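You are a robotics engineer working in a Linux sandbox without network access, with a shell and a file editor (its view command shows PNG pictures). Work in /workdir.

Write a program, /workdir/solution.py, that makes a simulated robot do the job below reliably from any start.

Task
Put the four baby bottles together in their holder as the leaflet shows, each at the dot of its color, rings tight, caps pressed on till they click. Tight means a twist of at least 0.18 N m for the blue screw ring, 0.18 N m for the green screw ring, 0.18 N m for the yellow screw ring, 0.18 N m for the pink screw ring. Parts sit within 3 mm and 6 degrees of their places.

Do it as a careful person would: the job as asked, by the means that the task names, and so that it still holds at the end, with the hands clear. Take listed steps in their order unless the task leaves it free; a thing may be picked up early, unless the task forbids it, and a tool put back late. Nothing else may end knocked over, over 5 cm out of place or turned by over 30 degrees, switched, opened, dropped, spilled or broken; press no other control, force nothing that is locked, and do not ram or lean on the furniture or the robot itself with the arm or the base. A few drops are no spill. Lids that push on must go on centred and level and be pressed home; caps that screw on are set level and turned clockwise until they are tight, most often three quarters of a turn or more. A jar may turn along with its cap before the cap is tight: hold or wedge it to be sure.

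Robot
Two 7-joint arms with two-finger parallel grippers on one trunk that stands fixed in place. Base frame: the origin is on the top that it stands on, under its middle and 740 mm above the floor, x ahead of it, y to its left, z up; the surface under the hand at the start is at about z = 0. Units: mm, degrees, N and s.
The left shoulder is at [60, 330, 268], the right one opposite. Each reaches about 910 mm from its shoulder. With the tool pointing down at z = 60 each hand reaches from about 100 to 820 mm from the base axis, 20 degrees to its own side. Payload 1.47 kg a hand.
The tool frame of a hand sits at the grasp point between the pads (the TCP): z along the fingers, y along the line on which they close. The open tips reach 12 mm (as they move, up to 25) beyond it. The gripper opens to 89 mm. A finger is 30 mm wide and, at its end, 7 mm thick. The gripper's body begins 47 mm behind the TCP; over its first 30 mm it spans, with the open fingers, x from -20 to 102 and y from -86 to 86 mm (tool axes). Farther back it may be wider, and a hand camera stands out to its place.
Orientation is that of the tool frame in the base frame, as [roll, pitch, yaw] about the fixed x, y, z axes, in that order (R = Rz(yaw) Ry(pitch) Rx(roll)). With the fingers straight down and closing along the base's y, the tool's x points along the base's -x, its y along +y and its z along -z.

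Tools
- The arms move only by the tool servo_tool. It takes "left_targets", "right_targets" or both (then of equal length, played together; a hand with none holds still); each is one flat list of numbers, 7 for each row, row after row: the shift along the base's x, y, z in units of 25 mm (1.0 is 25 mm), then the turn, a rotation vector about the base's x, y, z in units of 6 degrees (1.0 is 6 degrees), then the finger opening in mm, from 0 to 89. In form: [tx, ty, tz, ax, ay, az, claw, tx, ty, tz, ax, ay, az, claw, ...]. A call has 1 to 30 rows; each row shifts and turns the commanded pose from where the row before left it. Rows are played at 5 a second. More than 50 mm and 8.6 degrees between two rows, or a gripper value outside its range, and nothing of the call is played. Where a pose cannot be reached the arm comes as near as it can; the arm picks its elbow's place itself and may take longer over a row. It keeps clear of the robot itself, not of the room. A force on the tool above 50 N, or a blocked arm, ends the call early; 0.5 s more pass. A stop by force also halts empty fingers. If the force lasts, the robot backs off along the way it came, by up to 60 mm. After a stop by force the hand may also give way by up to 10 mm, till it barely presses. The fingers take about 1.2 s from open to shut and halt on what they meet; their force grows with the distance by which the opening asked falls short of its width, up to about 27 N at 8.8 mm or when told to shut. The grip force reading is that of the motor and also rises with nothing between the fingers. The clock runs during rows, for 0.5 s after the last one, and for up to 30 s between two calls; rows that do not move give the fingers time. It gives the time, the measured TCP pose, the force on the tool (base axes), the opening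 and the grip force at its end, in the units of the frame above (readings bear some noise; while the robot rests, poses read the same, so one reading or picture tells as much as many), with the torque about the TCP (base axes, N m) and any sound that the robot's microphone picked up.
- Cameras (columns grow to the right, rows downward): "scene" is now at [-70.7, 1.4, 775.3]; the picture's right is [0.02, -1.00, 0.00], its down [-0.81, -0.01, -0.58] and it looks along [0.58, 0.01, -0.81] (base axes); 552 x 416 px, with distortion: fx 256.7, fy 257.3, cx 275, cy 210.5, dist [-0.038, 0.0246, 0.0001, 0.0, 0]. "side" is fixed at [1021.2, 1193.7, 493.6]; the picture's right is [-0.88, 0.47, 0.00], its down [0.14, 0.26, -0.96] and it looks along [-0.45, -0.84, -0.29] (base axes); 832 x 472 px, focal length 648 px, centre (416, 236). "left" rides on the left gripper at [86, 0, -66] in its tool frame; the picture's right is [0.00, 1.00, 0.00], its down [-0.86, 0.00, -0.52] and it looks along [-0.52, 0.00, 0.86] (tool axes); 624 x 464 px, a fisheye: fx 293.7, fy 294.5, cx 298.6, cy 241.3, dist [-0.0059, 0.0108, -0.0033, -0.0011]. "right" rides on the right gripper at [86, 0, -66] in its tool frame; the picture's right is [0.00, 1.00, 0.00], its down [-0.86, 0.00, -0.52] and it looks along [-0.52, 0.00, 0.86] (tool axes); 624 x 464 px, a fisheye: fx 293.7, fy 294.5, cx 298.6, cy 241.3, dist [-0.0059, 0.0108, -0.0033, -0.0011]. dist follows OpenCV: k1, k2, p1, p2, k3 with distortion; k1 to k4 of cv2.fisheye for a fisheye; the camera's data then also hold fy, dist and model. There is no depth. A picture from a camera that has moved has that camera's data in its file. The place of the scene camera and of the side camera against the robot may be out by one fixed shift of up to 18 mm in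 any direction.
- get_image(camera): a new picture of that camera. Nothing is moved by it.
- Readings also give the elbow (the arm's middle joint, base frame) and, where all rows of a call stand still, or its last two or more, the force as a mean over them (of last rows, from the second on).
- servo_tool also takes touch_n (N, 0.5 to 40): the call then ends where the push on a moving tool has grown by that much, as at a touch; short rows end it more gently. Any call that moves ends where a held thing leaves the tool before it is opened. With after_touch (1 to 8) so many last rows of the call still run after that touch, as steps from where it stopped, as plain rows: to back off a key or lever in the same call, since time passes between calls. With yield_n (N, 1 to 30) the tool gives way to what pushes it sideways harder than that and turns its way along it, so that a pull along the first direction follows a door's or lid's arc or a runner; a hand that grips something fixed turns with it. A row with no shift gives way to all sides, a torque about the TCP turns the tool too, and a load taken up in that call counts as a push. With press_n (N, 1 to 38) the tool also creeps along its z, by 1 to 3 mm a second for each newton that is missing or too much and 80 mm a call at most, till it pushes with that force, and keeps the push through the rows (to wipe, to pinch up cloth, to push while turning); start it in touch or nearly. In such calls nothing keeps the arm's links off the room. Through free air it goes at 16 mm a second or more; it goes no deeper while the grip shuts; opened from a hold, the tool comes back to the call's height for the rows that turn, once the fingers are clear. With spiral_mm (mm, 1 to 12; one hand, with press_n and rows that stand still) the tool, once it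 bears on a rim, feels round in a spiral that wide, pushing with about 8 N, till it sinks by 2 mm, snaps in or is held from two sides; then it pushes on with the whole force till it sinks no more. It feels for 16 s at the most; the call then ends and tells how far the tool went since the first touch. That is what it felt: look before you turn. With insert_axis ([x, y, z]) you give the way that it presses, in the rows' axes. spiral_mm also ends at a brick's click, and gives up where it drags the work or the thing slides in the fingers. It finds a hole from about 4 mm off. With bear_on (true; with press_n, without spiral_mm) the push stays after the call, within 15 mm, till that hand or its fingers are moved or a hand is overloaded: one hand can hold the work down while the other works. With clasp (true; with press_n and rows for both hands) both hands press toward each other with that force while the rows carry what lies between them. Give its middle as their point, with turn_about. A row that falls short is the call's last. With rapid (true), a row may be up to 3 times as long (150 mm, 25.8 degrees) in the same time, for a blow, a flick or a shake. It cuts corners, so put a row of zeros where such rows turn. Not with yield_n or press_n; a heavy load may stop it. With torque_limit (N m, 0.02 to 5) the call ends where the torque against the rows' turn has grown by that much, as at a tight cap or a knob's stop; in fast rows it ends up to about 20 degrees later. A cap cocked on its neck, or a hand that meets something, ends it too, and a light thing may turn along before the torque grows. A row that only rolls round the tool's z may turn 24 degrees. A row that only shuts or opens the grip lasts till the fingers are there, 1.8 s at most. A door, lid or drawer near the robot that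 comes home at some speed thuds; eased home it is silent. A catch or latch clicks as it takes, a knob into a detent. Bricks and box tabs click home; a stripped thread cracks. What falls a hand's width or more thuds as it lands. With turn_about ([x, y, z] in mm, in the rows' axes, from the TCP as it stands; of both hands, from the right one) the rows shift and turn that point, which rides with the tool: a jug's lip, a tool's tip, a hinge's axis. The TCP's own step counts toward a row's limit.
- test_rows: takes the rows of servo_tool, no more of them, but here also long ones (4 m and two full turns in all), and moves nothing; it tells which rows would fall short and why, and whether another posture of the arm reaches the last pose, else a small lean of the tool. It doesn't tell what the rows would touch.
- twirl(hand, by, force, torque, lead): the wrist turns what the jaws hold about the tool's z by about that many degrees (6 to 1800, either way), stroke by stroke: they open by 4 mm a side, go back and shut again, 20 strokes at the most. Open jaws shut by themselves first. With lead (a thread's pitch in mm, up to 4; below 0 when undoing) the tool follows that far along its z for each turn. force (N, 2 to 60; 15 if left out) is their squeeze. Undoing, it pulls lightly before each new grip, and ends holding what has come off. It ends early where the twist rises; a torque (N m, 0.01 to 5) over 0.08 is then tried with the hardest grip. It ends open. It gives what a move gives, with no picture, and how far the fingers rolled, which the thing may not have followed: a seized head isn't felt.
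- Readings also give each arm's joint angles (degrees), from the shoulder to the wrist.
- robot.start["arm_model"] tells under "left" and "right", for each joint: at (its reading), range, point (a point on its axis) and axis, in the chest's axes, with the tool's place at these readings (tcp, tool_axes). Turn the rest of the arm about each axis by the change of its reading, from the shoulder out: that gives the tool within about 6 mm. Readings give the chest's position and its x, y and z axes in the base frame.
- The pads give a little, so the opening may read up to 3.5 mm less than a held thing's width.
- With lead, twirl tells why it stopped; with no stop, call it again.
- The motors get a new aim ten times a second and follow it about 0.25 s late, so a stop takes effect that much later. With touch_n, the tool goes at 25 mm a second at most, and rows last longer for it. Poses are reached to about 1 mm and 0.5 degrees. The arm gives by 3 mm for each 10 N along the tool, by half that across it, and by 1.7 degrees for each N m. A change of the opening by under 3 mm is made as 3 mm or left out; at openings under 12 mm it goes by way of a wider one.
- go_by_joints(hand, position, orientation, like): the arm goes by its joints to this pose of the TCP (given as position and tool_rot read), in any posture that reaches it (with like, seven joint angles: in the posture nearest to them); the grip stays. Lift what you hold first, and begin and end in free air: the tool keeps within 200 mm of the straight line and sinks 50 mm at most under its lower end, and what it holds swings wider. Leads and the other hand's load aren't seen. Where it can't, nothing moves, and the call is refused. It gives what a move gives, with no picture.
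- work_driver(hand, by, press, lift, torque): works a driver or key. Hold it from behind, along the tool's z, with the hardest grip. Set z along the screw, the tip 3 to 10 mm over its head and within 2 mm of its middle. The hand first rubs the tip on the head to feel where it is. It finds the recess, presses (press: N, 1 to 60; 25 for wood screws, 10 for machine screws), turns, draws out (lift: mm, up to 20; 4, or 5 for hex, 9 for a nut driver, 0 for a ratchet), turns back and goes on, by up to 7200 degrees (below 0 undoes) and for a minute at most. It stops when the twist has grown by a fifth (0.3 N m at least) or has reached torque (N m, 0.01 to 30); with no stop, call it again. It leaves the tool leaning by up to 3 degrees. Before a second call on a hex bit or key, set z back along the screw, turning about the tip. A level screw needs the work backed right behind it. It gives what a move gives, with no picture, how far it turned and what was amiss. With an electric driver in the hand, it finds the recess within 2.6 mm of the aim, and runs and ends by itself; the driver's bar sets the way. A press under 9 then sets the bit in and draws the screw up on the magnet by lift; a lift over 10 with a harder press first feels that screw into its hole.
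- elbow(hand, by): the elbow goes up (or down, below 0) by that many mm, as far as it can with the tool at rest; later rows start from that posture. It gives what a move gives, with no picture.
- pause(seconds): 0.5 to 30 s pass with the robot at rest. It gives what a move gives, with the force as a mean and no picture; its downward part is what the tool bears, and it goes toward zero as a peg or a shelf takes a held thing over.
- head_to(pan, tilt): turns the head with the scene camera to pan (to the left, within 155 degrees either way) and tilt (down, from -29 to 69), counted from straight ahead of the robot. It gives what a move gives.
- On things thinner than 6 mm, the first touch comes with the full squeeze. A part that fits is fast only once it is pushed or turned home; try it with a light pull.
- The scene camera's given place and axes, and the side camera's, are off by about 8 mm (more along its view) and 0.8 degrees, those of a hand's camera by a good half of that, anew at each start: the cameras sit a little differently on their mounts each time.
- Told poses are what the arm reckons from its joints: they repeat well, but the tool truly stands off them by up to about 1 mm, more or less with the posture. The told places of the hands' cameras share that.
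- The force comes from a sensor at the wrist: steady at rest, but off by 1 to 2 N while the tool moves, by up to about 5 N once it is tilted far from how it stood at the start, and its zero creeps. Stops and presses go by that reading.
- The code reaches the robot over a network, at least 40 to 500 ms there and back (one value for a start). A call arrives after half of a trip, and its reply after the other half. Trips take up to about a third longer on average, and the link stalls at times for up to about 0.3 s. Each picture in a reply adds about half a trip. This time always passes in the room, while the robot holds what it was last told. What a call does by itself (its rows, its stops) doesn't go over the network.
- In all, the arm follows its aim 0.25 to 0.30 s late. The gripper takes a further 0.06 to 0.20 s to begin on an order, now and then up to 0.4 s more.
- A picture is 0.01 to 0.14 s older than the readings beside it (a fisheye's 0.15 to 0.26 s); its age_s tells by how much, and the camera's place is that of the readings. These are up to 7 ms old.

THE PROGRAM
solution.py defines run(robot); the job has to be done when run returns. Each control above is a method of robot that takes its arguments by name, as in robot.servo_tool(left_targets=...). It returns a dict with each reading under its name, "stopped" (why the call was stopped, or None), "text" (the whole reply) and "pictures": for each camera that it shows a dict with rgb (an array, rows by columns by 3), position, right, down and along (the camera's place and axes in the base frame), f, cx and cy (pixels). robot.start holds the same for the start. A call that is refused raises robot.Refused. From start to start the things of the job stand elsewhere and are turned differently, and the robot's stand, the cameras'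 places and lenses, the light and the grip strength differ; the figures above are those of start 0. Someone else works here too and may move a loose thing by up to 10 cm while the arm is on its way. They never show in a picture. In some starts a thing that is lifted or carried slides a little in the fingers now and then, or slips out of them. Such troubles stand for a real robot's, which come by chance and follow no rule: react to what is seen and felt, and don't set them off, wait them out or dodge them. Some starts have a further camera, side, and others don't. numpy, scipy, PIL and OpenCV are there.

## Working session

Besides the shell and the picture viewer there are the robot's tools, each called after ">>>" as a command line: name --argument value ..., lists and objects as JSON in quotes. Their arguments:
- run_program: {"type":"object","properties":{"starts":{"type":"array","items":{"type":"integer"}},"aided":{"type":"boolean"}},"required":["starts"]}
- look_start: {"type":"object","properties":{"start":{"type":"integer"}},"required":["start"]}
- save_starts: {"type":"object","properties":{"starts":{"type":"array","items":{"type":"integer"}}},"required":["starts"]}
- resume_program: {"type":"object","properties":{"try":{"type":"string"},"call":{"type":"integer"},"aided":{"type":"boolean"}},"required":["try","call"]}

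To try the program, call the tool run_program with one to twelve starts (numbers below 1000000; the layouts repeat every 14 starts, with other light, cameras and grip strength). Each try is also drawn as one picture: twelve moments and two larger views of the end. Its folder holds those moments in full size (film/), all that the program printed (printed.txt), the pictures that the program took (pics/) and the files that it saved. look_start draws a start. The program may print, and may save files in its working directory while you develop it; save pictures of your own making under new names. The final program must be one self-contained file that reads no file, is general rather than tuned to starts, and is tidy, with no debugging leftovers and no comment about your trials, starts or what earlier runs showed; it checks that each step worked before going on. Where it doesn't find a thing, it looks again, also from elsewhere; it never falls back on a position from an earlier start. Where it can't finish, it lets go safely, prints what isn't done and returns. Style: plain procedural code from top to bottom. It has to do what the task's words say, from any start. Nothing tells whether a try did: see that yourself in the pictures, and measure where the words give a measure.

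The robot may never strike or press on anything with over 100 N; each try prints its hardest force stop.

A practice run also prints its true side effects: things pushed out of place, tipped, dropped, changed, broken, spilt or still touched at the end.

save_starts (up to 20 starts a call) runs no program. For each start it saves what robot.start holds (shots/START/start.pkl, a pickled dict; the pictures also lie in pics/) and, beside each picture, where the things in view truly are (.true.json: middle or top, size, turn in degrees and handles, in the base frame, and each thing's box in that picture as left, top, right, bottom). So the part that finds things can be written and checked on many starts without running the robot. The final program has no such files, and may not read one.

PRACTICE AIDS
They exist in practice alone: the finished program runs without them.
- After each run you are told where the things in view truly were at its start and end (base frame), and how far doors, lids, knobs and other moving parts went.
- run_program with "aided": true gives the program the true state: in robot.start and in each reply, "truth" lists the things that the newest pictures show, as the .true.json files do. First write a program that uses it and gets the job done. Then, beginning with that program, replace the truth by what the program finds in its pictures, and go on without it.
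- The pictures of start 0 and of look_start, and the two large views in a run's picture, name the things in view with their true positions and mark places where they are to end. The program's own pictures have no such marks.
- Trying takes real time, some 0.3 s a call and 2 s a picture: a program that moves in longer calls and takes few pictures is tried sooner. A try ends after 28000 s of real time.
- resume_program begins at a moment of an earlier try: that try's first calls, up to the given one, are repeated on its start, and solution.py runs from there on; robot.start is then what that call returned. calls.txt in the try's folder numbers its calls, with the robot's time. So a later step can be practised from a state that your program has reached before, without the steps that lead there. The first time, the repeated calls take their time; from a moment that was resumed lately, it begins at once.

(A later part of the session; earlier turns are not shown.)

```bash
cd /workdir && sed -n 330,386p src/job.py; cat src/vision.py src/fallen.py
```

```text
    offset = place[:2] - 20.0 * heading(outward) - holder
    z = SAFE_Z if abs(offset @ heading(state["facing"])) < 140.0 else 260.0
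    above = within(hand, at(holder + unit(offset) * min(np.linalg.norm(offset), 400.0), z), 340.0, 660.0)
    travel(hand, above, outward - 65.0, z)
    for yaw in (-65.0, 0.0, 65.0):
        roll(hand, outward + yaw)
        views.append(look(hand))
        spot_holder(views[-1])
    hits = search_fallen(views, kind, tint_of(kind, colour), landing_spots(kind, place, 70.0, 2.5))
    if kind == "tube" and state["taken at"] is not None:
        hits += [(score, foot + PARTS[kind]["height"] / 2 * UP, UP) for score, foot in search(views[1], kind, "white", state["taken at"], 6.0)]
    return [(score, middle, axis, views) for score, middle, axis in hits
            if score > CERTAIN or sum(apart(middle, position) < 60.0 for position, _ in state["tried"]) < 3]


def fallen_sightings(kind, colour):
    """Yield places where the part may lie: where it left the hand, then those that new views suggest."""
    if state["left at"] is not None:
        yield state["left at"]
    for view in survey():
        hits = search_fallen([view], kind, tint_of(kind, colour), landing_spots(kind, view["eye"], 280.0, 3.5))
        yield from (place for score, place, _ in hits[:3] if score > 0.62)


def find_fallen(kind, colour):
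    """The middle and the axis of the part, however it rests, and the views that show it."""
    best, seen = (LIKELY,), []
    for place in fallen_sightings(kind, colour):
        if all(apart(place, other) > 40.0 for other in seen):
            seen.append(place)
            try:
                best = max([best, *inspect(kind, colour, place)], key=lambda item: item[0])
            except Trouble:
                withdraw()
        if best[0] > (LIKELY if place is state["left at"] and not state["tried"] else CERTAIN):
            break
    if len(best) == 1:
        raise Trouble(f"the {kind} was not found")
    return best[1:]


def obstacles(views, middle):
    """Upright cylinders (x, y, radius, top) that fill the holder and what else stands round a fallen part."""
    found = [(*place[:2], radius, top) for place, stack in zip(state["wells"], stack_tops())
             for radius, top in ((55.0, PLATE_Z), (33.0, WELL_Z), (27.5, stack))]
    for view, (kind, tint) in itertools.product(views, sorted({(kind, tint_of(kind, c)) for kind in PARTS for c in COLOURS})):
        found += [(*place[:2], width(kind) / 2, place[2] + PARTS[kind]["height"]) for score, place in search(view, kind, tint, middle, 160.0)
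                  if score > 0.8 and loose(place) and apart(place, middle) > 35.0]
    return np.array(found)


def hand_balls(positions, rotations, gap):
    """Centres and radii of the balls that fill the hand in each of these poses, the fingertips last."""
    fingertips = [(x, y * (gap / 2 + 4.0), tip(gap - 14.0) - 4.0, 4.0) for y in (-1.0, 1.0) for x in (-11.0, 11.0)]
    balls = np.array(HAND + fingertips)
    return positions[:, None] + balls[:, :3] @ rotations.transpose(0, 2, 1), balls[:, 3]

# ---------------------------------------------------------------- seeing

def mounted(view, mount):
    """The view with its camera shifted (mm) and turned (degrees) along the camera's own axes."""
    told = view["told"]
    axes = Rotation.from_matrix(np.stack([told["right"], told["down"], told["along"]], 1)).as_matrix()
    return dict(view, eye=told["position"] + axes @ mount[:3], axes=axes @ turn(mount[3:]))


def develop(picture, mount):
    """A hand camera's picture with its tints and its field of edges (directions doubled, contrast evened out)."""
    light = np.log(cv2.GaussianBlur(picture["rgb"].astype(np.float32), (0, 0), 0.8) + 4.0)
    red, green, blue = np.moveaxis(light, -1, 0)
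    chroma = red - (green + blue) / 2 + 0.866j * (green - blue)
    palest = light.min(-1)
    grey = chroma[palest >= np.percentile(palest, 75)]
    white = np.median(grey.real) + 1j * np.median(grey.imag)
    hue, depth = (np.angle(chroma - white, deg=True) + 60) % 360 - 60, np.abs(chroma - white)
    tints = {name: ((hue >= a) & (hue <= b) & (depth >= c) & (depth <= d) & (light.max(-1) > 3.3)).astype(np.uint8)
             for name, (a, b, c, d) in TINTS.items()}
    light = np.dstack([light.mean(-1), chroma.real, chroma.imag]).astype(np.float32)
    slope = cv2.Scharr(light, -1, 1, 0) + 1j * cv2.Scharr(light, -1, 0, 1)
    edges = (slope ** 2) @ np.array([1.0, 0.5, 0.5], np.float32)
    edges /= cv2.GaussianBlur(np.abs(edges), (0, 0), 2.0) + 3.0 * np.median(np.abs(edges[palest >= np.median(palest)]))
    return mounted({"told": picture, "tints": tints, "depth": depth, "gone": [], "hits": {}, "trusted": mount.any(),
                    "edges": np.dstack([edges.real, edges.imag])}, mount)


def look(hand):
    picture = state["robot"].get_image(camera=hand)["pictures"][hand]
    return develop(picture, state["mount"].get(hand, np.zeros(6)))


def project(view, points):
    """Pixels of points given in the base frame."""
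    lens = view["told"]
    x, y, z = np.moveaxis((points - view["eye"]) @ view["axes"], -1, 0)
    radial = np.hypot(x, y) + 1e-9
    angle = np.arctan2(radial, z)
    scale = angle * np.polyval([*lens["dist"][::-1], 1.0], angle ** 2) / radial
    return np.stack([lens["cx"] + lens["f"] * x * scale, lens["cy"] + lens["fy"] * y * scale], -1)


def unproject(view, pixels, z):
    """Points at the given height that show at these pixels."""
    lens = view["told"]
    x, y = (pixels[..., 0] - lens["cx"]) / lens["f"], (pixels[..., 1] - lens["cy"]) / lens["fy"]
    angle = radial = np.hypot(x, y) + 1e-9
    for _ in range(4):
        angle = radial / np.polyval([*lens["dist"][::-1], 1.0], angle ** 2)
    rays = np.stack([x / radial * np.sin(angle), y / radial * np.sin(angle), np.cos(angle)], -1) @ view["axes"].T
    return view["eye"] + rays * ((z - view["eye"][2]) / np.minimum(rays[..., 2:], -1e-3))


def sample(image, pixels):
    return np.concatenate([cv2.remap(image, pixels[first:first + 30000].astype(np.float32), None, cv2.INTER_LINEAR)
                           for first in range(0, len(pixels), 30000)])


def spokes(count):
    return np.vstack([heading(np.arange(count) * 360.0 / count), np.zeros(count)]).T


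def outlines(view, kind, places, count):
    """Points on the edges of an upright thing at each of the places, and the edges' directions there."""
    outward, offsets = spokes(count), places - view["eye"]
    points = []
    for circles in EDGES[kind]:
        radii, heights = np.array(circles, float).T
        outer = (((offsets @ outward.T)[..., None] + radii) / (-offsets[:, 2, None, None] - heights)).argmax(-1)
        points.append(places[:, None] + radii[outer, None] * outward + heights[outer, None] * UP)
    return np.concatenate(points, 1), np.tile(np.cross(UP, outward), (len(points), 1))


def follows(view, points, along):
    """How well the picture's edges follow each set of points in its directions: 0 by chance, over 1 at best."""
    pixels = project(view, points)
    run = (project(view, points + 0.1 * along) - pixels) @ np.array([1.0, 1j])
    edges = sample(view["edges"], pixels) @ np.array([1.0, 1j])
    return -(edges * (run.conj() / (np.abs(run) + 1e-9)) ** 2).real.mean(1)


def match(view, kind, places, count=48):
    return follows(view, *outlines(view, kind, places, count))


def tinted(view, kind, tint, places):
    """The share of a thing at each of the places that has this tint."""
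    radius, height = SKIN[kind]
    return sample(view["tints"][tint], project(view, places[:, None] + radius * spokes(10) + height * UP)).mean(1)


def grid(middle, span, step):
    steps = np.arange(-(span // step), span // step + 1) * step
    return middle + np.stack(np.meshgrid(steps, steps, [0.0]), -1).reshape(-1, 3)


def fit(view, kind, near, span):
    """The level place near the given one that a thing fits best, and how well."""
    for step in (1.0, 0.2):
        places = grid(near, span, step)
        scores = match(view, kind, places)
        near, span = places[scores.argmax()], 1.1
    return near, scores.max()


def filled(view, kind, tint, place):
    """How well the tint fills the outline of a thing at this place and keeps within it, from 0 to 1."""
    pixels = project(view, outlines(view, kind, place[None], 48)[0][0, :48])
    middle = (pixels.min(0) + pixels.max(0)) / 2
    sizes = np.array([0.2, 0.5, 0.82, 1.25])[:, None, None]
    core, half, brim, beyond = sample(view["tints"][tint], middle + sizes * (pixels - middle)).mean(1)
    inside = brim if kind in ("ring", "bottle") else brim * (core + half) / 2
    return np.sqrt(inside) * (1.0 - beyond if tint in COLOURS else 1.0)


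def levels(kind):
    """The heights at which a loose part's foot may be: on a board or on the table, a tube's in its stand."""
    return (PLATE_Z + 3.0,) if kind == "tube" else (PLATE_Z, 0.0)


def search(view, kind, tint, near=None, span=500.0):
    """The likeliest places of a part that stands upright, as (score, place), the best first. Flat sights are left out."""
    height, found = view["eye"][2] - PLATE_Z - SKIN[kind][1], []
    for z in levels(kind):
        places = grid(at(view["eye"] if near is None else near, z), span, height / 130.0)
        places = places[apart(places, view["eye"]) < 1.35 * height]
        scores = np.zeros(len(places))
        for first in range(0, len(places), 4000):
            likely = first + np.flatnonzero(tinted(view, kind, tint, places[first:first + 4000]) > 0.45)
            scores[likely] = match(view, kind, places[likely], count=16) if len(likely) else 0.0
        for _ in range(12):
            if scores.max(initial=0.0) > 0.3:
                place, score = fit(view, kind, places[scores.argmax()], height / 130.0)
                found.append((score * filled(view, kind, tint, place), place))
                scores[apart(places, place) < 20.0] = 0.0
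    return sorted(found, key=lambda item: -item[0])


def fit_heights(view, kind, near):
    """Like fit, once for each height at which the foot may be; the thing stays on the line of sight."""
    middle = near + SKIN[kind][1] * UP - view["eye"]
    return [fit(view, kind, near + middle * (z - near[2]) / middle[2], 3.0) for z in levels(kind)]


def dots(view):
    """Pixel and place of everything that looks like a dot on the holder, by colour."""
    found = {colour: [] for colour in COLOURS}
    for colour in COLOURS:
        count, labels, stats, _ = cv2.connectedComponentsWithStats(view["tints"][colour])
        for label in np.flatnonzero((stats[:, 4] > 20) & (stats[:, 4] < 4000)):
            rows, columns = np.nonzero(labels == label)
            weights = view["depth"][rows, columns]
            core = weights > 0.55 * np.percentile(weights, 80)
            pixels = np.stack([columns, rows], 1)
            radii = 2 * np.sqrt(np.abs(np.linalg.eigvalsh(np.cov(unproject(view, pixels[core], DOT_Z)[:, :2].T))))
            if np.all(np.abs(radii - DOT_RADIUS) < 1.5):
                pixel = np.average(pixels, 0, weights)
                found[colour].append((pixel, unproject(view, pixel, DOT_Z)))
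    return found


# ---------------------------------------------------------------- seeing a part that has fallen

def unit(vectors):
    return vectors / (np.linalg.norm(vectors, axis=-1, keepdims=True) + 1e-9)


def edge_marks(kind, across, up):
    """Points on a part's rims and on its outline for an eye in this direction, and the edges' directions there."""
    corners, points, along = np.array(WALLS[kind], float), [], []
    for before, corner, after in zip(np.roll(corners, 1, 0), corners, np.roll(corners, -1, 0)):
        outward = spokes(1 + int(corner[0] * 6.0))
        bend = wrap(bearing(after - corner) - bearing(corner - before))
        faces = [higher * across * outward[:, 0] - wider * up for wider, higher in (corner - before, after - corner)]
        outward = outward[(corner[0] > 0.0) & (bend > 0.0) & ((bend > 45.0) | (faces[0] * faces[1] <= 0.0))]
        points += [corner[0] * outward + corner[1] * UP]
        along += [np.cross(UP, outward)]
        wider, higher = after - corner
        if abs(wider * up) < abs(higher * across) and corner[0] + after[0] > 0.0:
            shares = np.arange(0.5, np.hypot(wider, higher))[:, None] / np.hypot(wider, higher)
            for side in (-1.0, 1.0):
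                outward = at(heading(side * np.degrees(np.arccos(wider * up / (higher * across)))), 0.0)
                points += [corner[0] * outward + corner[1] * UP + shares * (wider * outward + higher * UP)]
                along += [np.tile(unit(wider * outward + higher * UP), (len(shares), 1))]
    return np.concatenate(points), np.concatenate(along)


@functools.cache
def contours(kind):
    """The edge marks that the part itself does not hide, from its middle, for an eye 0, 2, ... 180 degrees off its axis."""
    wall = cv2.fillPoly(np.zeros((420, 130), np.uint8), [(np.array(WALLS[kind]) * 4 + [0, 8]).astype(np.int32)], 1)
    wall, table = cv2.erode(wall, np.ones((5, 5))), []
    for up, across in heading(np.arange(0.0, 181.0, 2.0)).T:
        points, along = edge_marks(kind, across, up)
        rays = points[:, None] + np.outer(np.arange(1.0, 110.0, 0.5), [across, 0.0, up])
        hidden = sample(wall, np.stack([apart(rays, np.zeros(2)) * 4, rays[..., 2] * 4 + 8], -1)).any(1)
        shown = np.flatnonzero(~hidden | (kind == "cap" and up < 0.6))
        shown = shown[np.linspace(0, len(shown) - 1, 96).astype(int)]
        table.append((points[shown] - PARTS[kind]["height"] / 2 * UP, along[shown]))
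    return np.array(table)


def contour(view, kind, middles, axes, stride=1):
    """Points on the visible edges of a part with each of these middles and axes, and the edges' directions."""
    sights = unit(view["eye"] - middles)
    sideways = unit(np.cross(axes, sights))
    frames = np.stack([np.cross(sideways, axes), sideways, axes], 1)
    angles = np.degrees(np.arccos((axes * sights).sum(1)))
    marks = contours(kind)[np.rint(angles / 2.0).astype(int), :, ::stride] @ frames[:, None]
    return middles[:, None] + marks[:, 0], marks[:, 1]


def rest_height(kind, up):
    """How high a part's middle lies over its lowest point, by the upward share of its axis."""
    radii, heights = np.array(WALLS[kind]).T
    return (np.outer(np.sqrt(np.abs(1.0 - up ** 2)), radii) - np.outer(up, heights - PARTS[kind]["height"] / 2)).max(1)


def refine(views, kind, tint, middle, axis):
    """The pose near the given one that the views bear out best, one of three being allowed to be hidden."""
    nudges = np.array(list(itertools.product((0.0, -1.0, 1.0), repeat=5)))
    sight, floor = middle - np.mean([view["eye"] for view in views], 0), middle[2] - rest_height(kind, axis[2])
    for step in (3.0, 3.0, 3.0, 2.0, 2.0, 1.5, 1.0, 1.0, 0.5):
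        middles = middle + step * nudges[:, :3] @ [[1.0, 0.0, 0.0], [0.0, 1.0, 0.0], sight / sight[2]]
        axes = unit(axis + 2.0 * step / max(PARTS[kind]["height"], 40.0) * nudges[:, 3:] @ np.linalg.svd([axis])[2][1:])
        scores = np.sort([follows(view, *contour(view, kind, middles, axes)) for view in views], 0)
        scores = np.average(scores, 0, [0.5, 1.0, 1.0][-len(views):])
        lowest = middles[:, 2] - rest_height(kind, axes[:, 2])
        scores -= 0.05 * (np.maximum(-1.0 - lowest, 0.0) + np.maximum(lowest - floor - 7.0, 0.0))
        middle, axis = middles[scores.argmax()], axes[scores.argmax()]
    radius, height = SKIN[kind]
    skin = middle + (height - PARTS[kind]["height"] / 2) * axis + radius * spokes(12)[:, :2] @ np.linalg.svd([axis])[2][1:]
    share = max(sample(view["tints"][tint], project(view, skin[None])).mean() for view in views)
    return scores.max() * np.sqrt(min(share + 0.2, 1.0)) / np.interp(axis[2] ** 2, (0.0, 1.0), MATCHES[kind]), middle, axis


def search_fallen(views, kind, tint, spots):
    """The likeliest poses of a part that rests in any way on one of the spots, as (score, middle, axis), the best first."""
    found, best = [], []
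    tint, core = ("pale", 2.0) if kind == "tube" else (tint, SKIN[kind][0])
    for view, tilt in itertools.product(views, RESTS[kind]):
        up, across = heading(tilt)
        places = spots + rest_height(kind, up) * UP
        likely = sample(view["tints"][tint], project(view, places[:, None] + core * spokes(6))).mean(1) > 0.4
        if kind == "tube":
            busy = cv2.blur(np.linalg.norm(view["edges"], axis=-1), (15, 15))
            likely &= sample(busy, project(view, places[:, None] + SKIN[kind][0] * spokes(6))).mean(1) > 0.3
        places = places[likely]
        for axis in across * spokes(1 + int(across * max(PARTS[kind]["height"], 40.0) * 0.6)) + up * UP if len(places) else ():
            scores = follows(view, *contour(view, kind, places, np.tile(axis, (len(places), 1)), 3))
            found += [(scores[k], places[k], axis) for k in np.argsort(-scores)[:20]]
    for _, middle, axis in sorted(found, key=lambda item: -item[0]):
        if len(best) < 30 and all(np.linalg.norm(middle - other) > 12.0 or axis @ way < 0.85 for other, way in best):
            best.append((middle, axis))
    return sorted((refine(views, kind, tint, *guess) for guess in best), key=lambda item: -item[0])
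```

```bash
cd /workdir && cat src/debug.py; cat ed.py; cat sm.sh lg.sh rc.sh; ls runs | tail -30; df -h /workdir | tail -1
```

```text
# ---- development wrapper
import pickle, traceback, time as _time
LOG = open('log.txt', 'w'); REC = []; CTX = []
np.set_printoptions(precision=1, suppress=True, linewidth=250)
def _f(x):
    if isinstance(x, dict): return '{..}'
    if isinstance(x, (tuple, list)): return '(' + ' '.join(_f(y) for y in x) + ')'
    if isinstance(x, np.ndarray): return '[' + ','.join(f'{y:.1f}' for y in x.ravel()) + ']' if x.size < 9 else 'M'
    if isinstance(x, (float, np.floating)): return f'{x:.2f}'
    return str(x)[:150]
def log(*a): print(f"{state['last']['time_s']:.0f}", ' ' * len(CTX), *[x if isinstance(x, str) else _f(x) for x in a], file=LOG, flush=True)
def _wrap(name, enter=True, only=None):
    f = globals()[name]
    def g(*a, **k):
        show = only is None or CTX and CTX[-1] in only
        if enter and show: log('>' + name, a)
        CTX.append(name)
        try: r = f(*a, **k)
        finally: CTX.pop()
        if show and r is not None: log('<' + name, *([] if enter else [a]), r)
        return r
    globals()[name] = g
_play, _look, _run = play, look, run
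def play(hand, poses, **o):
    r = _play(hand, poses, **o); l = state['last']; _truth(l)
    odd = [x for x in l['text'].split('\n') if 'short' in x or not x.startswith(('left', 'right', 'chest', 'head', 'time_s', 'stopped', 'hardest', 'stops')) and x.strip()]
    if r or odd or CTX and CTX[-1] in ('press', 'stroke', 'sink', 'fingers', 'ease', 'roll', 'pick_fallen', 'turn_over'):
        log('.' + (CTX[-1] if CTX else ''), reading(hand, 'position'), reading(hand, 'tool_rot'), 'F', reading(hand, 'ft_force'), 'Mz', l[hand + '_moment'][2], 'g', l[hand + '_finger_gap'], l[hand + '_grasp_force'], (r or '').split('; the commanded')[0][-90:], ' '.join(odd)[-250:] + (str(l[hand + '_joint angles']) if 'short' in l['text'] else ''))
    return r
_note = note
def note(reply):
    if 'leant' in reply['text'] and CTX and CTX[-1] == 'by_joints' or 'heard' in reply['text'] and CTX and CTX[-1] == 'by_joints': log('.joints', ' '.join(x for x in reply['text'].split('\n') if 'leant' in x or 'heard' in x))
    return _note(reply)
_bj = by_joints
def by_joints(hand, position, rotation, joints):
    CTX.append('by_joints')
    try: r = _bj(hand, position, rotation, joints)
    finally: CTX.pop()
    if not r: log('REFUSED', hand, position, joints)
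    return r
def _truth(reply):
    if not state['held'] or 'truth' not in reply: return
    p, r = pose(state['held']['hand']); kind = state['held']['kind']
    near = [(np.linalg.norm(np.array(t['centre']) - p), i) for i, t in enumerate(reply['truth']) if 'centre' in t and kind in t['name']]
    if not near: return
    t = reply['truth'][min(near)[1]]
    if min(near)[0] < 90: log('TRUE', CTX[-1] if CTX else '', t['name'], (np.array(t['centre']) - p) @ r, 'tilt', t.get('tilt'), 'exp', state['held']['foot'] + PARTS[kind]['height'] / 2 * upright(0, state['held']['lean'])[2])
    b = [u for u in reply['truth'] if u['name'] == state['job'][1] + ' baby bottle']
    if min(near)[0] < 75 and b and kind != 'bottle' and 'lower' in CTX and np.linalg.norm(np.subtract(t['centre'], b[0]['centre'])[:2]) < 20: log('OFF', kind, np.subtract(t['centre'], b[0]['centre']) @ r)
def look(hand):
    reply = state['robot'].get_image(camera=hand); _truth(reply)
    v = develop(reply['pictures'][hand], state['mount'].get(hand, np.zeros(6))); REC.append((list(CTX), state.get('job'), hand, v['told'], pose(hand), state['mount'].get(hand), state.get('wells'), state.get('facing'), (state['held'] or {}).get('foot'), reply.get('truth'))); log('look', len(REC) - 1, hand, pose(hand)[0], 'q', reading(hand, 'joint angles').round())
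    return v
_mount = mount
ONLY = None
ARM = {'left': {'at': [42.49, 18.37, 4.17, 83.54, -1.34, 78.18, -133.25], 'range': [[-175.0, 175.0], [-116.0, 118.0], [-175.0, 175.0], [-3.0, 181.0], [-175.0, 175.0], [-95.0, 178.0], [-175.0, 175.0]], 'point': [[60.0, 330.0, 0.0], [60.0, 330.0, 0.0], [128.1, 267.6, 278.1], [162.1, 231.2, 261.6], [404.1, -23.2, 267.1], [404.1, -23.2, 267.1], [456.2, -78.5, 170.0]], 'axis': [[0.0, 0.0, -1.0], [0.6755, 0.7374, 0.0], [-0.2324, 0.2129, -0.949], [0.7246, 0.6888, -0.0229], [-0.6708, 0.7126, 0.2055], [0.7281, 0.6855, -0.0001], [0.0005, -0.0003, 1.0]], 'slides': [False, False, False, False, False, False, False], 'tcp': [456.1, -78.4, 20.2], 'tool_axes': [[-1.0, -0.0003, 0.0005], [-0.0003, 1.0, 0.0003], [-0.0005, 0.0003, -1.0]]}, 'right': {'at': [-79.79, -15.29, -7.99, 121.82, -2.22, 73.31, 93.11], 'range': [[-175.0, 175.0], [-116.0, 118.0], [-175.0, 175.0], [-3.0, 181.0], [-175.0, 175.0], [-95.0, 178.0], [-175.0, 175.0]], 'point': [[60.0, -330.0, 0.0], [60.0, -330.0, 0.0], [46.3, -254.0, 282.7], [48.0, -304.6, 296.4], [64.2, -654.6, 272.4], [64.2, -654.6, 272.4], [68.3, -730.5, 175.4]], 'axis': [[0.0, 0.0, 1.0], [0.9842, 0.1773, 0.0], [-0.0468, 0.2595, 0.9646], [0.9984, 0.0436, 0.0367], [0.0523, -0.9566, -0.2867], [0.9985, 0.0547, -0.0004], [-0.0004, -0.0005, -1.0]], 'slides': [False, False, False, False, False, False, False], 'tcp': [68.2, -730.6, 25.6], 'tool_axes': [[-1.0, -0.0004, 0.0004], [-0.0004, 1.0, -0.0005], [-0.0004, -0.0005, -1.0]]}}
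def mount(kind, colour, *a):
    if ONLY and kind not in ONLY and (kind, colour) not in ONLY: return None
    state['job'] = kind, colour
    return _mount(kind, colour, *a)
for n in ('mount', 'calibrate', 'hover', 'pick', 'set_on', 'stroke', 'press_home', 'put_back', 'screw_ring', 'fasten', 'change_posture', 'lower', 'recover', 'pick_fallen', 'turn_over'):
    if n in globals(): _wrap(n)
for n in ('fit_heights',): _wrap(n, False)
_wrap('inspect', False, ())
_sf, _pg = search_fallen, plan_grip
def search_fallen(views, kind, tint, spots):
    t = _time.process_time(); r = _sf(views, kind, tint, spots)
    tr = [(np.array(u['centre']), u.get('tilt')) for u in REC[-1][9] or [] if kind in u['name'] and r and apart(np.array(u['centre']), r[0][1]) < 20]
    log('SF', len(views), kind, *[f'{s:.2f} {_f(m)} t{np.degrees(np.arccos(a[2])):.0f}' for s, m, a in r[:1] + [x for x in r if apart(x[1], r[0][1]) > 15 or x[2] @ r[0][2] < .8][:1]], 'true', tr, f'cpu{_time.process_time() - t:.0f}')
    return r
def plan_grip(hand, kind, middle, axis, things):
    t = _time.process_time(); p, r = _pg(hand, kind, middle, axis, things)
    log('PLAN', p, 'z', r[:, 2] * 10, 'x', r[:, 0] * 10, 'needed', lean_for(r, axis), 'clear', clearance(*hand_balls(p[None], r[None], width(kind) + 14), middle[2] - rest_height(kind, axis[2])[0], things)[0], 'n', len(things) - 12)
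    return p, r
class Trouble(Exception):
    def __init__(self, text): super().__init__(text); log('!trouble', text)
for n in ('press', 'sink', 'fingers', 'ease', 'roll', 'overlook', 'swing', 'search'): _wrap(n, False, ())
_wrap('fit', False, ('set_on', 'fasten', 'hover', 'hand_over'))
def run(robot):
    if 'arm_model' not in robot.start: robot.start['arm_model'] = ARM
    try: _run(robot)
    except Exception: log(traceback.format_exc()); print(traceback.format_exc()[-400:])
    log('mounts', *state['mount'].values())
    pickle.dump(REC, open('rec.pkl', 'wb'))
def sub(f,*pairs):
    s=open(f).read()
    for a,b in pairs:
        assert s.count(a)==1,(f,a,s.count(a))
        s=s.replace(a,b)
    open(f,'w').write(s)
def cut(f,a,b,new):
    s=open(f).read(); i=s.index(a); j=s.index(b,i) if b else len(s); open(f,'w').write(s[:i]+new+s[j:])
#!/bin/bash
# summary of runs: sm.sh PREFIX
for r in runs/$1*; do echo "== $r $(tail -1 $r/log.txt | cut -d' ' -f1)s $(cat $r/printed.txt | tr '\n' ';' | cut -c1-300)"
awk '/>mount/{j=$3" "$4} /!trouble|Trace|Error|SLID|thud|crack|>hand_over|>put_back|blocked|left the tool/{print $1,j,substr($0,index($0,$2))}' $r/log.txt | sed 's/\[-\?1[78][0-9.]*,[-0-9.]*,/[/; s/stopped in row [0-9]* ([a-z]* hand): //' | cut -c1-${2:-150} | head -${3:-14}; done
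#!/bin/bash
sed 's/({\.\.} /(/; s/stopped in row [0-9]* ([a-z]* hand): //; s/the force on the tool changed by as much as was asked/TOUCH/; s/^\([0-9]*\) */\1 /; s/\[-\?180.0,/[180,/' runs/$1/log.txt | cut -c1-${2:-200}
#!/bin/bash
# recovery story of a run: rc.sh RUN [from] [to] [width]
awk -v a=${2:-0} -v b=${3:-99999} '$1>=a && $1<=b' runs/$1/log.txt | grep -E 'DROP|RESULT|SF 3|PLAN|!trouble|<pick_fallen|\.(pick_fallen|turn_over).*(stopped|reach)|>turn_over|>put_back|<hover|<fasten|<lower|Error|thud' | sed 's/^\([0-9]*\) */\1 /; s/stopped in row [0-9]* ([a-z]* hand): //; s/the force on the tool changed by as much as was asked/TOUCH/; s/\.[0-9]\([],]\)/\1/g; s/ cpu[0-9]*//; s/ Mz [-0-9.]*//; s/the fingers did not get round the fallen/MISS/' | awk '{k=$2 $3 $4 $5; if (k!=p || $2!="!trouble") print; p=k}' | cut -c1-${4:-130}
036_start181
036_start182
036_start183
036_start184
036_start187
037_start183
038_start189
038_start197
038_start201
039_start186
039_start189
039_start190
039_start203
039_start215
039_start229
040_start243
040_start257
040_start271
041_start191
041_start192
041_start193
041_start194
041_start195
041_start196
041_start198
041_start199
041_start200
041_start202
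041_start204
041_start211
/dev/vda        252G   14G   68G  17% /
```

```bash
cd /workdir && ./sm.sh 041_start199 220 20; ./sm.sh 041_start196 220 30; ./sm.sh 041_start192 220 10
```

```text
== runs/041_start199 1439s 
230 (tube blue) .swing [-2.7,-178.4,207.4] [8.6] F [1.9,-1.3,3.2] Mz 0.00 g 36.50 0.10 the held thing left the tool the left upper arm leant on something, up to 14 N
230 (tube blue) !trouble the right hand did not get to [  -9. -174.  165.]: the held thing left the tool; the commanded pose is now the measured one
240 (tube blue) !trouble the right hand did not get to [ 339. -330.  278.]: stopped (right hand): the arm was blocked (forearm on something outside); the commanded pose is now the measured one
250 (tube blue) !trouble the left hand did not get to [  -9. -130.  200.]: stopped (left hand): the force on the tool passed its limit at 115 N (the readings are from after the stop); the commanded pose is now the measur
271 (tube blue) !trouble the right hand did not get to [  25. -455.  200.]: stopped (right hand): the arm was blocked (hand on something outside); the commanded pose is now the measured one
== runs/041_start196 1692s blue bottle: the ring was not found;not done: the blue bottle, from its ring on;
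652 (ring blue) !trouble the push was stopped
745 (ring blue) !trouble the ring did not come tight
781 (ring blue) >put_back ()
854 (ring blue) !trouble the ring was not found
909 (ring blue) !trouble the ring was not found
1044 (ring pink) !trouble the ring did not come tight
1139 (ring pink) !trouble the ring did not come tight
1229 (ring pink) !trouble the ring did not come tight
1290 (ring pink) .fingers [435.0,118.3,142.9] [50.5] F [-1.2,-0.2,1.3] Mz 0.00 g 38.40 24.80 the held thing left the tool 
== runs/041_start192 1449s 
241 (tube blue) !trouble the right hand did not get to [  39. -158.  165.]: the force on the tool passed its limit at 53 N (the readings are from after the stop); the commanded pose is now the measured one
602 (nipple green) !trouble the fingers did not get round the nipple
610 (nipple green) !trouble the left hand did not get to [178. 109. 200.]: stopped (left hand): the force on the tool passed its limit at 64 N (the readings are from after the stop); the commanded pose is now the measure
```

```bash
cd /workdir && ./lg.sh 041_start196 190 | awk '$1>=615 && $1<=790' | grep -v '^[0-9]* \.roll\|^[0-9]* \.ease' | cut -c1-170 | head -130
```

```text
616 <stroke (None 1.80)
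617 .fingers [463.1,-135.0,135.3] [-179.8,-0.2,-129.3] F [0.0,-0.3,0.6] Mz 0.00 g 58.30 0.00  
622 .fingers [463.1,-134.5,137.5] [179.9,-0.3,30.9] F [-0.4,-0.1,0.9] Mz -0.01 g 45.90 24.20  
622 >stroke (left [463.2,-135.1,137.6] 30.92 -129.08 40.00 0.10)
625 .press [463.7,-134.6,136.4] [-179.8,-0.3,31.1] F [-1.0,1.7,20.8] Mz -0.02 g 45.90 24.30  
627 .press [463.9,-134.6,136.0] [-179.8,-0.3,31.1] F [-2.1,2.6,39.8] Mz -0.02 g 45.90 24.80  
630 .stroke [464.2,-133.7,135.9] [-179.9,0.3,-46.2] F [-0.9,0.6,1.3] Mz 0.00 g 45.90 24.50 nd): the force on the tool passed its limit at 52 N (the readings are from afte
630 <stroke (the force on the tool passed its limit at 52 N (the readings are from after the stop); the commanded pose is now the me 0.10)
632 .fingers [464.2,-133.7,135.9] [-179.9,0.3,-46.2] F [-0.6,0.1,0.2] Mz -0.01 g 58.30 0.00  
636 .fingers [462.1,-135.4,137.8] [-179.8,0.0,30.7] F [-0.8,0.4,2.5] Mz -0.01 g 47.10 24.20  
636 >stroke (left [463.2,-135.1,137.5] 30.92 -129.08 40.00 0.10)
638 .press [462.4,-135.5,137.5] [-179.8,-0.1,30.7] F [-2.0,0.7,23.0] Mz -0.01 g 47.10 24.60  
640 .press [462.4,-135.4,135.4] [-179.7,0.0,30.9] F [-2.1,2.1,37.6] Mz 0.01 g 47.10 25.10  
642 .press [462.4,-135.4,135.3] [-179.7,0.0,30.9] F [-3.1,2.6,40.0] Mz 0.01 g 47.10 24.80  
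643 .stroke [462.7,-133.9,135.5] [-179.6,0.3,17.6] F [-1.1,0.2,1.7] Mz -0.01 g 47.10 24.70 the torque grew by the amount asked 
643 <stroke (the torque grew by the amount asked; the commanded pose is now the measured one -0.20)
644 .fingers [462.6,-134.0,134.7] [-179.6,0.2,17.6] F [-0.6,-0.1,0.5] Mz 0.00 g 57.70 0.10  
648 .fingers [463.3,-135.8,137.8] [180,-0.4,31.2] F [-0.2,-0.3,0.3] Mz 0.00 g 45.90 24.60  
648 >stroke (left [463.2,-135.1,137.7] 30.92 -129.08 40.00 0.10)
650 .press [463.3,-136.1,137.6] [180,-0.3,31.3] F [-2.7,2.8,23.2] Mz 0.02 g 45.90 24.70  
652 .press [462.8,-134.9,135.6] [-179.8,-0.2,31.1] F [-0.1,-0.2,0.8] Mz -0.01 g 45.60 24.80 nd): the force on the tool passed its limit at 58 N (the readings are from aft
652 !trouble the push was stopped
653 .fingers [462.8,-134.9,135.2] [-179.8,-0.2,31.1] F [-0.1,-0.3,0.3] Mz 0.00 g 57.40 0.20  
655 >fasten (left ring blue)
656 look 65 left [432.8,-138.7,200.3] q [52.0,26.0,-0.0,87.0,-0.0,67.0,59.0]
656 <fit (ring [463.7,-133.9,107.5] 3.00) ([465.9,-134.1,107.5] 0.79)
656 <fit (nipple [463.7,-133.9,113.0] 3.00) ([464.1,-134.5,113.0] 0.98)
656 >screw_ring (left blue [465.9,-134.1,107.5])
659 .fingers [466.4,-134.8,179.2] [180,-0.2,7.8] F [-0.3,-0.4,0.4] Mz -0.01 g 57.40 0.00  
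664 .fingers [465.5,-134.1,137.7] [179.9,0.0,31.1] F [-0.2,0.1,0.5] Mz -0.01 g 45.60 24.80  
664 >stroke (left [465.9,-134.1,137.7] 31.17 -128.83 40.00 0.40)
667 .press [465.2,-134.0,137.4] [179.9,0.0,31.2] F [-1.4,1.5,20.7] Mz 0.01 g 45.60 24.30  
669 .press [465.2,-134.1,135.4] [-179.8,0.2,31.2] F [-3.5,3.5,38.4] Mz 0.00 g 45.60 24.60  
670 .press [465.1,-134.1,135.4] [-179.8,0.1,31.3] F [-3.3,4.2,41.1] Mz 0.00 g 45.60 24.60  
671 .stroke [465.2,-133.7,135.7] [-179.7,0.2,30.4] F [-0.7,-0.1,1.4] Mz -0.01 g 45.60 24.90 the torque grew by the amount asked 
671 <stroke (the torque grew by the amount asked; the commanded pose is now the measured one -0.30)
673 .fingers [465.4,-133.5,134.7] [-179.8,0.1,30.4] F [0.0,0.1,0.5] Mz 0.00 g 58.30 0.10  
676 .fingers [465.8,-134.8,138.2] [180,-0.3,31.1] F [-0.1,-0.4,0.6] Mz -0.01 g 45.60 24.00  
676 >stroke (left [465.9,-134.1,138.0] 31.17 -128.83 40.00 0.40)
679 .press [465.5,-134.3,137.6] [-179.8,0.1,31.2] F [-2.9,1.9,22.3] Mz 0.00 g 45.60 24.20  
681 .press [465.1,-134.0,135.2] [-179.7,0.2,31.1] F [-3.9,3.1,38.2] Mz -0.01 g 45.60 24.70  
682 .press [465.1,-134.2,135.2] [-179.7,0.2,31.2] F [-3.9,4.0,40.0] Mz 0.01 g 45.60 24.30  
683 .stroke [465.4,-133.5,135.5] [-179.7,0.2,29.2] F [-0.6,-0.2,1.5] Mz 0.00 g 45.60 24.80 the torque grew by the amount asked 
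683 <stroke (the torque grew by the amount asked; the commanded pose is now the measured one -0.30)
685 .fingers [465.3,-133.3,134.7] [-179.7,0.2,29.2] F [-0.4,-0.4,0.5] Mz -0.01 g 58.30 0.10  
688 .fingers [465.8,-133.8,139.0] [180,-0.3,31.1] F [-0.8,0.1,0.6] Mz -0.01 g 45.90 24.20  
688 >stroke (left [465.9,-134.1,138.3] 31.17 -128.83 40.00 0.40)
691 .press [465.5,-133.7,138.3] [-179.5,0.2,31.2] F [-3.1,2.5,22.2] Mz -0.01 g 45.90 24.30  
693 .press [465.5,-133.8,135.2] [-179.7,0.2,31.0] F [-3.7,2.2,36.5] Mz -0.05 g 45.90 25.10  
694 .press [465.6,-134.0,135.2] [-179.7,0.2,31.1] F [-5.2,4.9,41.8] Mz -0.01 g 45.90 25.10  
695 .stroke [465.7,-133.0,135.6] [-179.6,0.3,28.7] F [-1.0,0.4,2.0] Mz 0.00 g 45.90 24.50 the torque grew by the amount asked 
695 <stroke (the torque grew by the amount asked; the commanded pose is now the measured one -0.40)
696 .fingers [465.9,-133.0,134.6] [-179.6,0.3,28.7] F [-0.6,-0.2,0.2] Mz -0.01 g 58.30 0.10  
700 .fingers [465.9,-134.2,139.3] [179.7,0.0,31.2] F [-0.3,-0.6,0.6] Mz -0.01 g 45.90 24.10  
700 >stroke (left [465.9,-134.1,138.7] 31.17 -128.83 20.00 0.40)
702 .press [465.9,-134.4,139.1] [179.7,0.0,31.3] F [-2.4,1.9,21.2] Mz 0.00 g 45.90 23.80  
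708 .stroke [465.2,-134.0,137.9] [179.8,0.5,-65.9] F [-0.4,-0.3,1.3] Mz 0.00 g 45.60 24.60 the torque grew by the amount asked 
708 <stroke (the torque grew by the amount asked; the commanded pose is now the measured one 1.20)
709 .fingers [465.3,-134.1,137.8] [179.8,0.5,-65.9] F [-0.2,-0.4,0.5] Mz 0.00 g 58.30 0.00  
714 .fingers [465.6,-133.7,137.8] [179.9,-0.2,31.2] F [0.1,-0.1,0.7] Mz 0.00 g 46.80 24.40  
714 >stroke (left [465.9,-134.1,137.5] 31.17 -128.83 40.00 0.40)
716 .press [465.8,-133.7,137.4] [-179.9,0.1,31.1] F [-3.3,2.0,22.3] Mz 0.00 g 46.80 24.80  
718 .press [465.6,-133.3,135.2] [180,0.2,30.9] F [-2.8,2.1,37.8] Mz -0.05 g 46.80 25.10  
720 .press [465.6,-133.4,135.1] [180,0.2,31.0] F [-3.7,2.8,40.8] Mz -0.02 g 46.80 25.20  
720 .stroke [466.2,-132.8,135.5] [-179.9,0.3,29.5] F [-1.1,0.7,1.7] Mz 0.01 g 46.80 24.60 the torque grew by the amount asked 
720 <stroke (the torque grew by the amount asked; the commanded pose is now the measured one -0.40)
722 .fingers [466.0,-132.7,134.4] [-179.9,0.3,29.5] F [-0.5,-0.3,0.2] Mz 0.00 g 58.00 0.10  
726 .fingers [465.8,-134.2,138.5] [179.9,-0.1,31.0] F [-0.2,0.0,0.6] Mz 0.00 g 46.80 24.60  
726 >stroke (left [465.9,-134.1,137.9] 31.17 -128.83 40.00 0.40)
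728 .press [465.4,-133.9,137.6] [-179.7,0.2,30.9] F [-3.4,1.7,21.9] Mz -0.02 g 46.80 24.60  
731 .press [465.1,-133.7,135.4] [-179.8,0.3,31.1] F [-3.3,2.2,36.9] Mz -0.07 g 46.80 25.10  
732 .press [465.1,-133.8,135.3] [-179.9,0.3,31.3] F [-3.6,3.1,40.8] Mz -0.03 g 46.80 25.00  
733 .stroke [465.6,-133.2,135.6] [-179.7,0.2,29.6] F [-1.1,0.5,1.9] Mz 0.01 g 46.80 25.50 the torque grew by the amount asked 
733 <stroke (the torque grew by the amount asked; the commanded pose is now the measured one -0.30)
734 .fingers [465.5,-134.0,134.6] [-179.7,0.2,29.6] F [0.0,-0.4,0.4] Mz -0.02 g 58.00 0.20  
738 .fingers [465.9,-133.6,138.5] [-179.9,-0.2,31.0] F [-0.4,-0.4,0.5] Mz -0.01 g 46.80 23.70  
738 >stroke (left [465.9,-134.1,138.2] 31.17 -128.83 40.00 0.40)
740 .press [464.8,-133.8,137.8] [-179.9,0.2,31.0] F [-3.1,1.6,22.1] Mz -0.03 g 46.80 23.50  
742 .press [465.1,-134.0,135.3] [-179.8,0.2,30.9] F [-3.6,1.4,36.8] Mz -0.06 g 46.50 25.20  
744 .press [465.2,-134.2,135.2] [-179.7,0.2,31.0] F [-5.2,2.9,41.1] Mz -0.03 g 46.50 25.40  
745 .stroke [465.8,-133.3,135.8] [-179.6,0.4,29.0] F [-1.3,0.1,1.5] Mz 0.00 g 46.50 24.90 the torque grew by the amount asked 
745 <stroke (the torque grew by the amount asked; the commanded pose is now the measured one -0.60)
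745 !trouble the ring did not come tight
746 .fingers [465.7,-133.3,134.8] [-179.6,0.4,29.0] F [-0.5,-0.2,0.2] Mz 0.00 g 58.00 0.10  
747 >fasten (left ring blue)
749 look 66 left [434.1,-138.0,200.2] q [52.0,26.0,-0.0,87.0,-0.0,67.0,59.0]
749 <fit (ring [463.5,-134.6,107.5] 3.00) ([463.7,-134.4,107.5] 0.77)
749 <fit (nipple [463.5,-134.6,113.0] 3.00) ([464.1,-134.6,113.0] 0.97)
749 <fasten False
749 >recover (ring blue 40.00)
759 look 67 right [445.8,-141.8,199.9] q [23.0,-6.0,3.0,128.0,0.0,58.0,65.0]
760 look 68 right [445.7,-141.8,199.8] q [26.0,-6.0,0.0,128.0,0.0,58.0,-0.0]
762 look 69 right [445.7,-141.8,199.7] q [28.0,-6.0,-2.0,128.0,-0.0,58.0,-65.0]
762 SF 3 ring 0.73 [463.0,-134.6,110.7] t3 0.50 [460.9,-135.5,106.7] t150 true () cpu2
762 >pick_fallen (right ring [463.0,-134.6,110.7] [-0.0,0.1,1.0] M)
762 PLAN [463.1,-135.1,126.4] z [-0.1,0.3,-10.0] x [-1.2,9.9,0.3] needed 5.00 clear 3.75 n 0
769 .pick_fallen [445.7,-141.8,199.7] [-179.9,0.1,91.1] F [-1.1,-0.4,-0.1] Mz 0.01 g 66.70 0.10  
771 .pick_fallen [463.0,-136.7,220.4] [180,-2.0,97.2] F [-0.7,-0.5,-0.2] Mz 0.00 g 66.70 0.00  
774 .sink [463.0,-136.5,166.3] [180,-1.9,96.7] F [-0.7,-0.5,0.0] Mz 0.01 g 66.70 0.10  
778 .pick_fallen [462.7,-135.3,125.7] [-179.9,-1.9,97.2] F [-1.1,-0.3,0.1] Mz 0.01 g 66.70 0.00  
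779 .fingers [462.7,-135.3,125.9] [-179.9,-1.9,97.2] F [-1.1,-0.5,0.2] Mz 0.00 g 53.90 24.30  
781 .pick_fallen [463.3,-136.0,200.3] [-179.9,-1.9,97.2] F [-0.9,-0.6,-1.1] Mz 0.00 g 53.90 24.30  
781 <pick_fallen 5.00
781 >put_back ()
788 .sink [560.3,1.7,116.2] [179.9,-4.9,96.3] F [-1.1,-0.3,-0.8] Mz -0.01 g 53.90 24.00 TOUCH 
789 .fingers [560.0,2.7,116.3] [179.9,-4.9,96.3] F [-0.9,-0.3,-0.2] Mz 0.00 g 67.90 0.10  
```

```bash
cd /workdir && ls shots | tr '\n' ' '; cat > /tmp/lay.py <<'E'
import json,glob,numpy as np
for s in range(14):
    th={}
    for f in glob.glob(f'/workdir/shots/{s}/pics/*.true.json'):
        d=json.load(open(f)); d=d if isinstance(d,list) else d.get('things',d)
        for t in d: th[t['name']]=t
    if s==0: print(list(th)); print([t for n,t in th.items() if 'leaf' in n or 'holder' in n])
    c=lambda t: np.array(t.get('centre',t.get('top',t.get('middle'))))
    h=[c(t) for n,t in th.items() if 'holder' in n]
    L=[(c(t).round(),t.get('size'),t.get('turn')) for n,t in th.items() if 'leaf' in n]
    P=np.array([c(t) for n,t in th.items() if any(k in n for k in('baby bottle','tube','nipple','ring','cap')) and 'holder' not in n and 'stand' not in n])
    print(s,'holder',h[0].round() if h else None,'parts x',P[:,0].min().round(),P[:,0].max().round(),'y',P[:,1].min().round(),P[:,1].max().round(),len(P),'leaf',L)
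E
./py /tmp/lay.py
```

```text
0 1 10 100 1001 11 12 13 14 15 159 175 18 19 2 20005 21 26 3 33 4 47 5 6 61 7 8 9 ['bottle holder', 'blue baby bottle', 'vent tube', 'rubber nipple', 'green baby bottle', 'yellow baby bottle', 'pink baby bottle', 'blue screw ring', 'blue bottle cap', 'green screw ring']
[{'name': 'bottle holder', 'centre': [452.0, -4.0, 16.0], 'size': [344.0, 90.0, 32.0], 'yaw': 97.0, 'tilt': 0, 'foot_top_z': [0.0, 32.0], 'box': [58, 128, 259, 221]}]
0 holder [452.  -4.  16.] parts x 376.0 560.0 y -396.0 478.0 9 leaf []
1 holder [417. -18.  16.] parts x 376.0 563.0 y -395.0 478.0 9 leaf []
2 holder [404. -15.  16.] parts x 372.0 547.0 y -399.0 478.0 9 leaf []
3 holder [456.  -1.  16.] parts x 376.0 555.0 y -374.0 478.0 9 leaf []
4 holder [ 434. -130.   16.] parts x 376.0 551.0 y -492.0 378.0 9 leaf []
5 holder [ 198. -252.   16.] parts x 126.0 319.0 y -640.0 228.0 9 leaf []
6 holder [ 381. -104.   16.] parts x 368.0 546.0 y -509.0 378.0 9 leaf []
7 holder [411.  -1.  16.] parts x 372.0 548.0 y -398.0 478.0 9 leaf []
8 holder [438. -16.  16.] parts x 364.0 546.0 y -391.0 478.0 9 leaf []
9 holder [ 384. -108.   16.] parts x 376.0 566.0 y -479.0 378.0 9 leaf []
10 holder [430.  -5.  16.] parts x 368.0 546.0 y -397.0 478.0 9 leaf []
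11 holder [ 395. -101.   16.] parts x 369.0 546.0 y -488.0 378.0 9 leaf []
12 holder [367. -18.  16.] parts x 361.0 546.0 y -389.0 478.0 9 leaf []
13 holder [403. -16.  16.] parts x 365.0 546.0 y -400.0 478.0 9 leaf []
```

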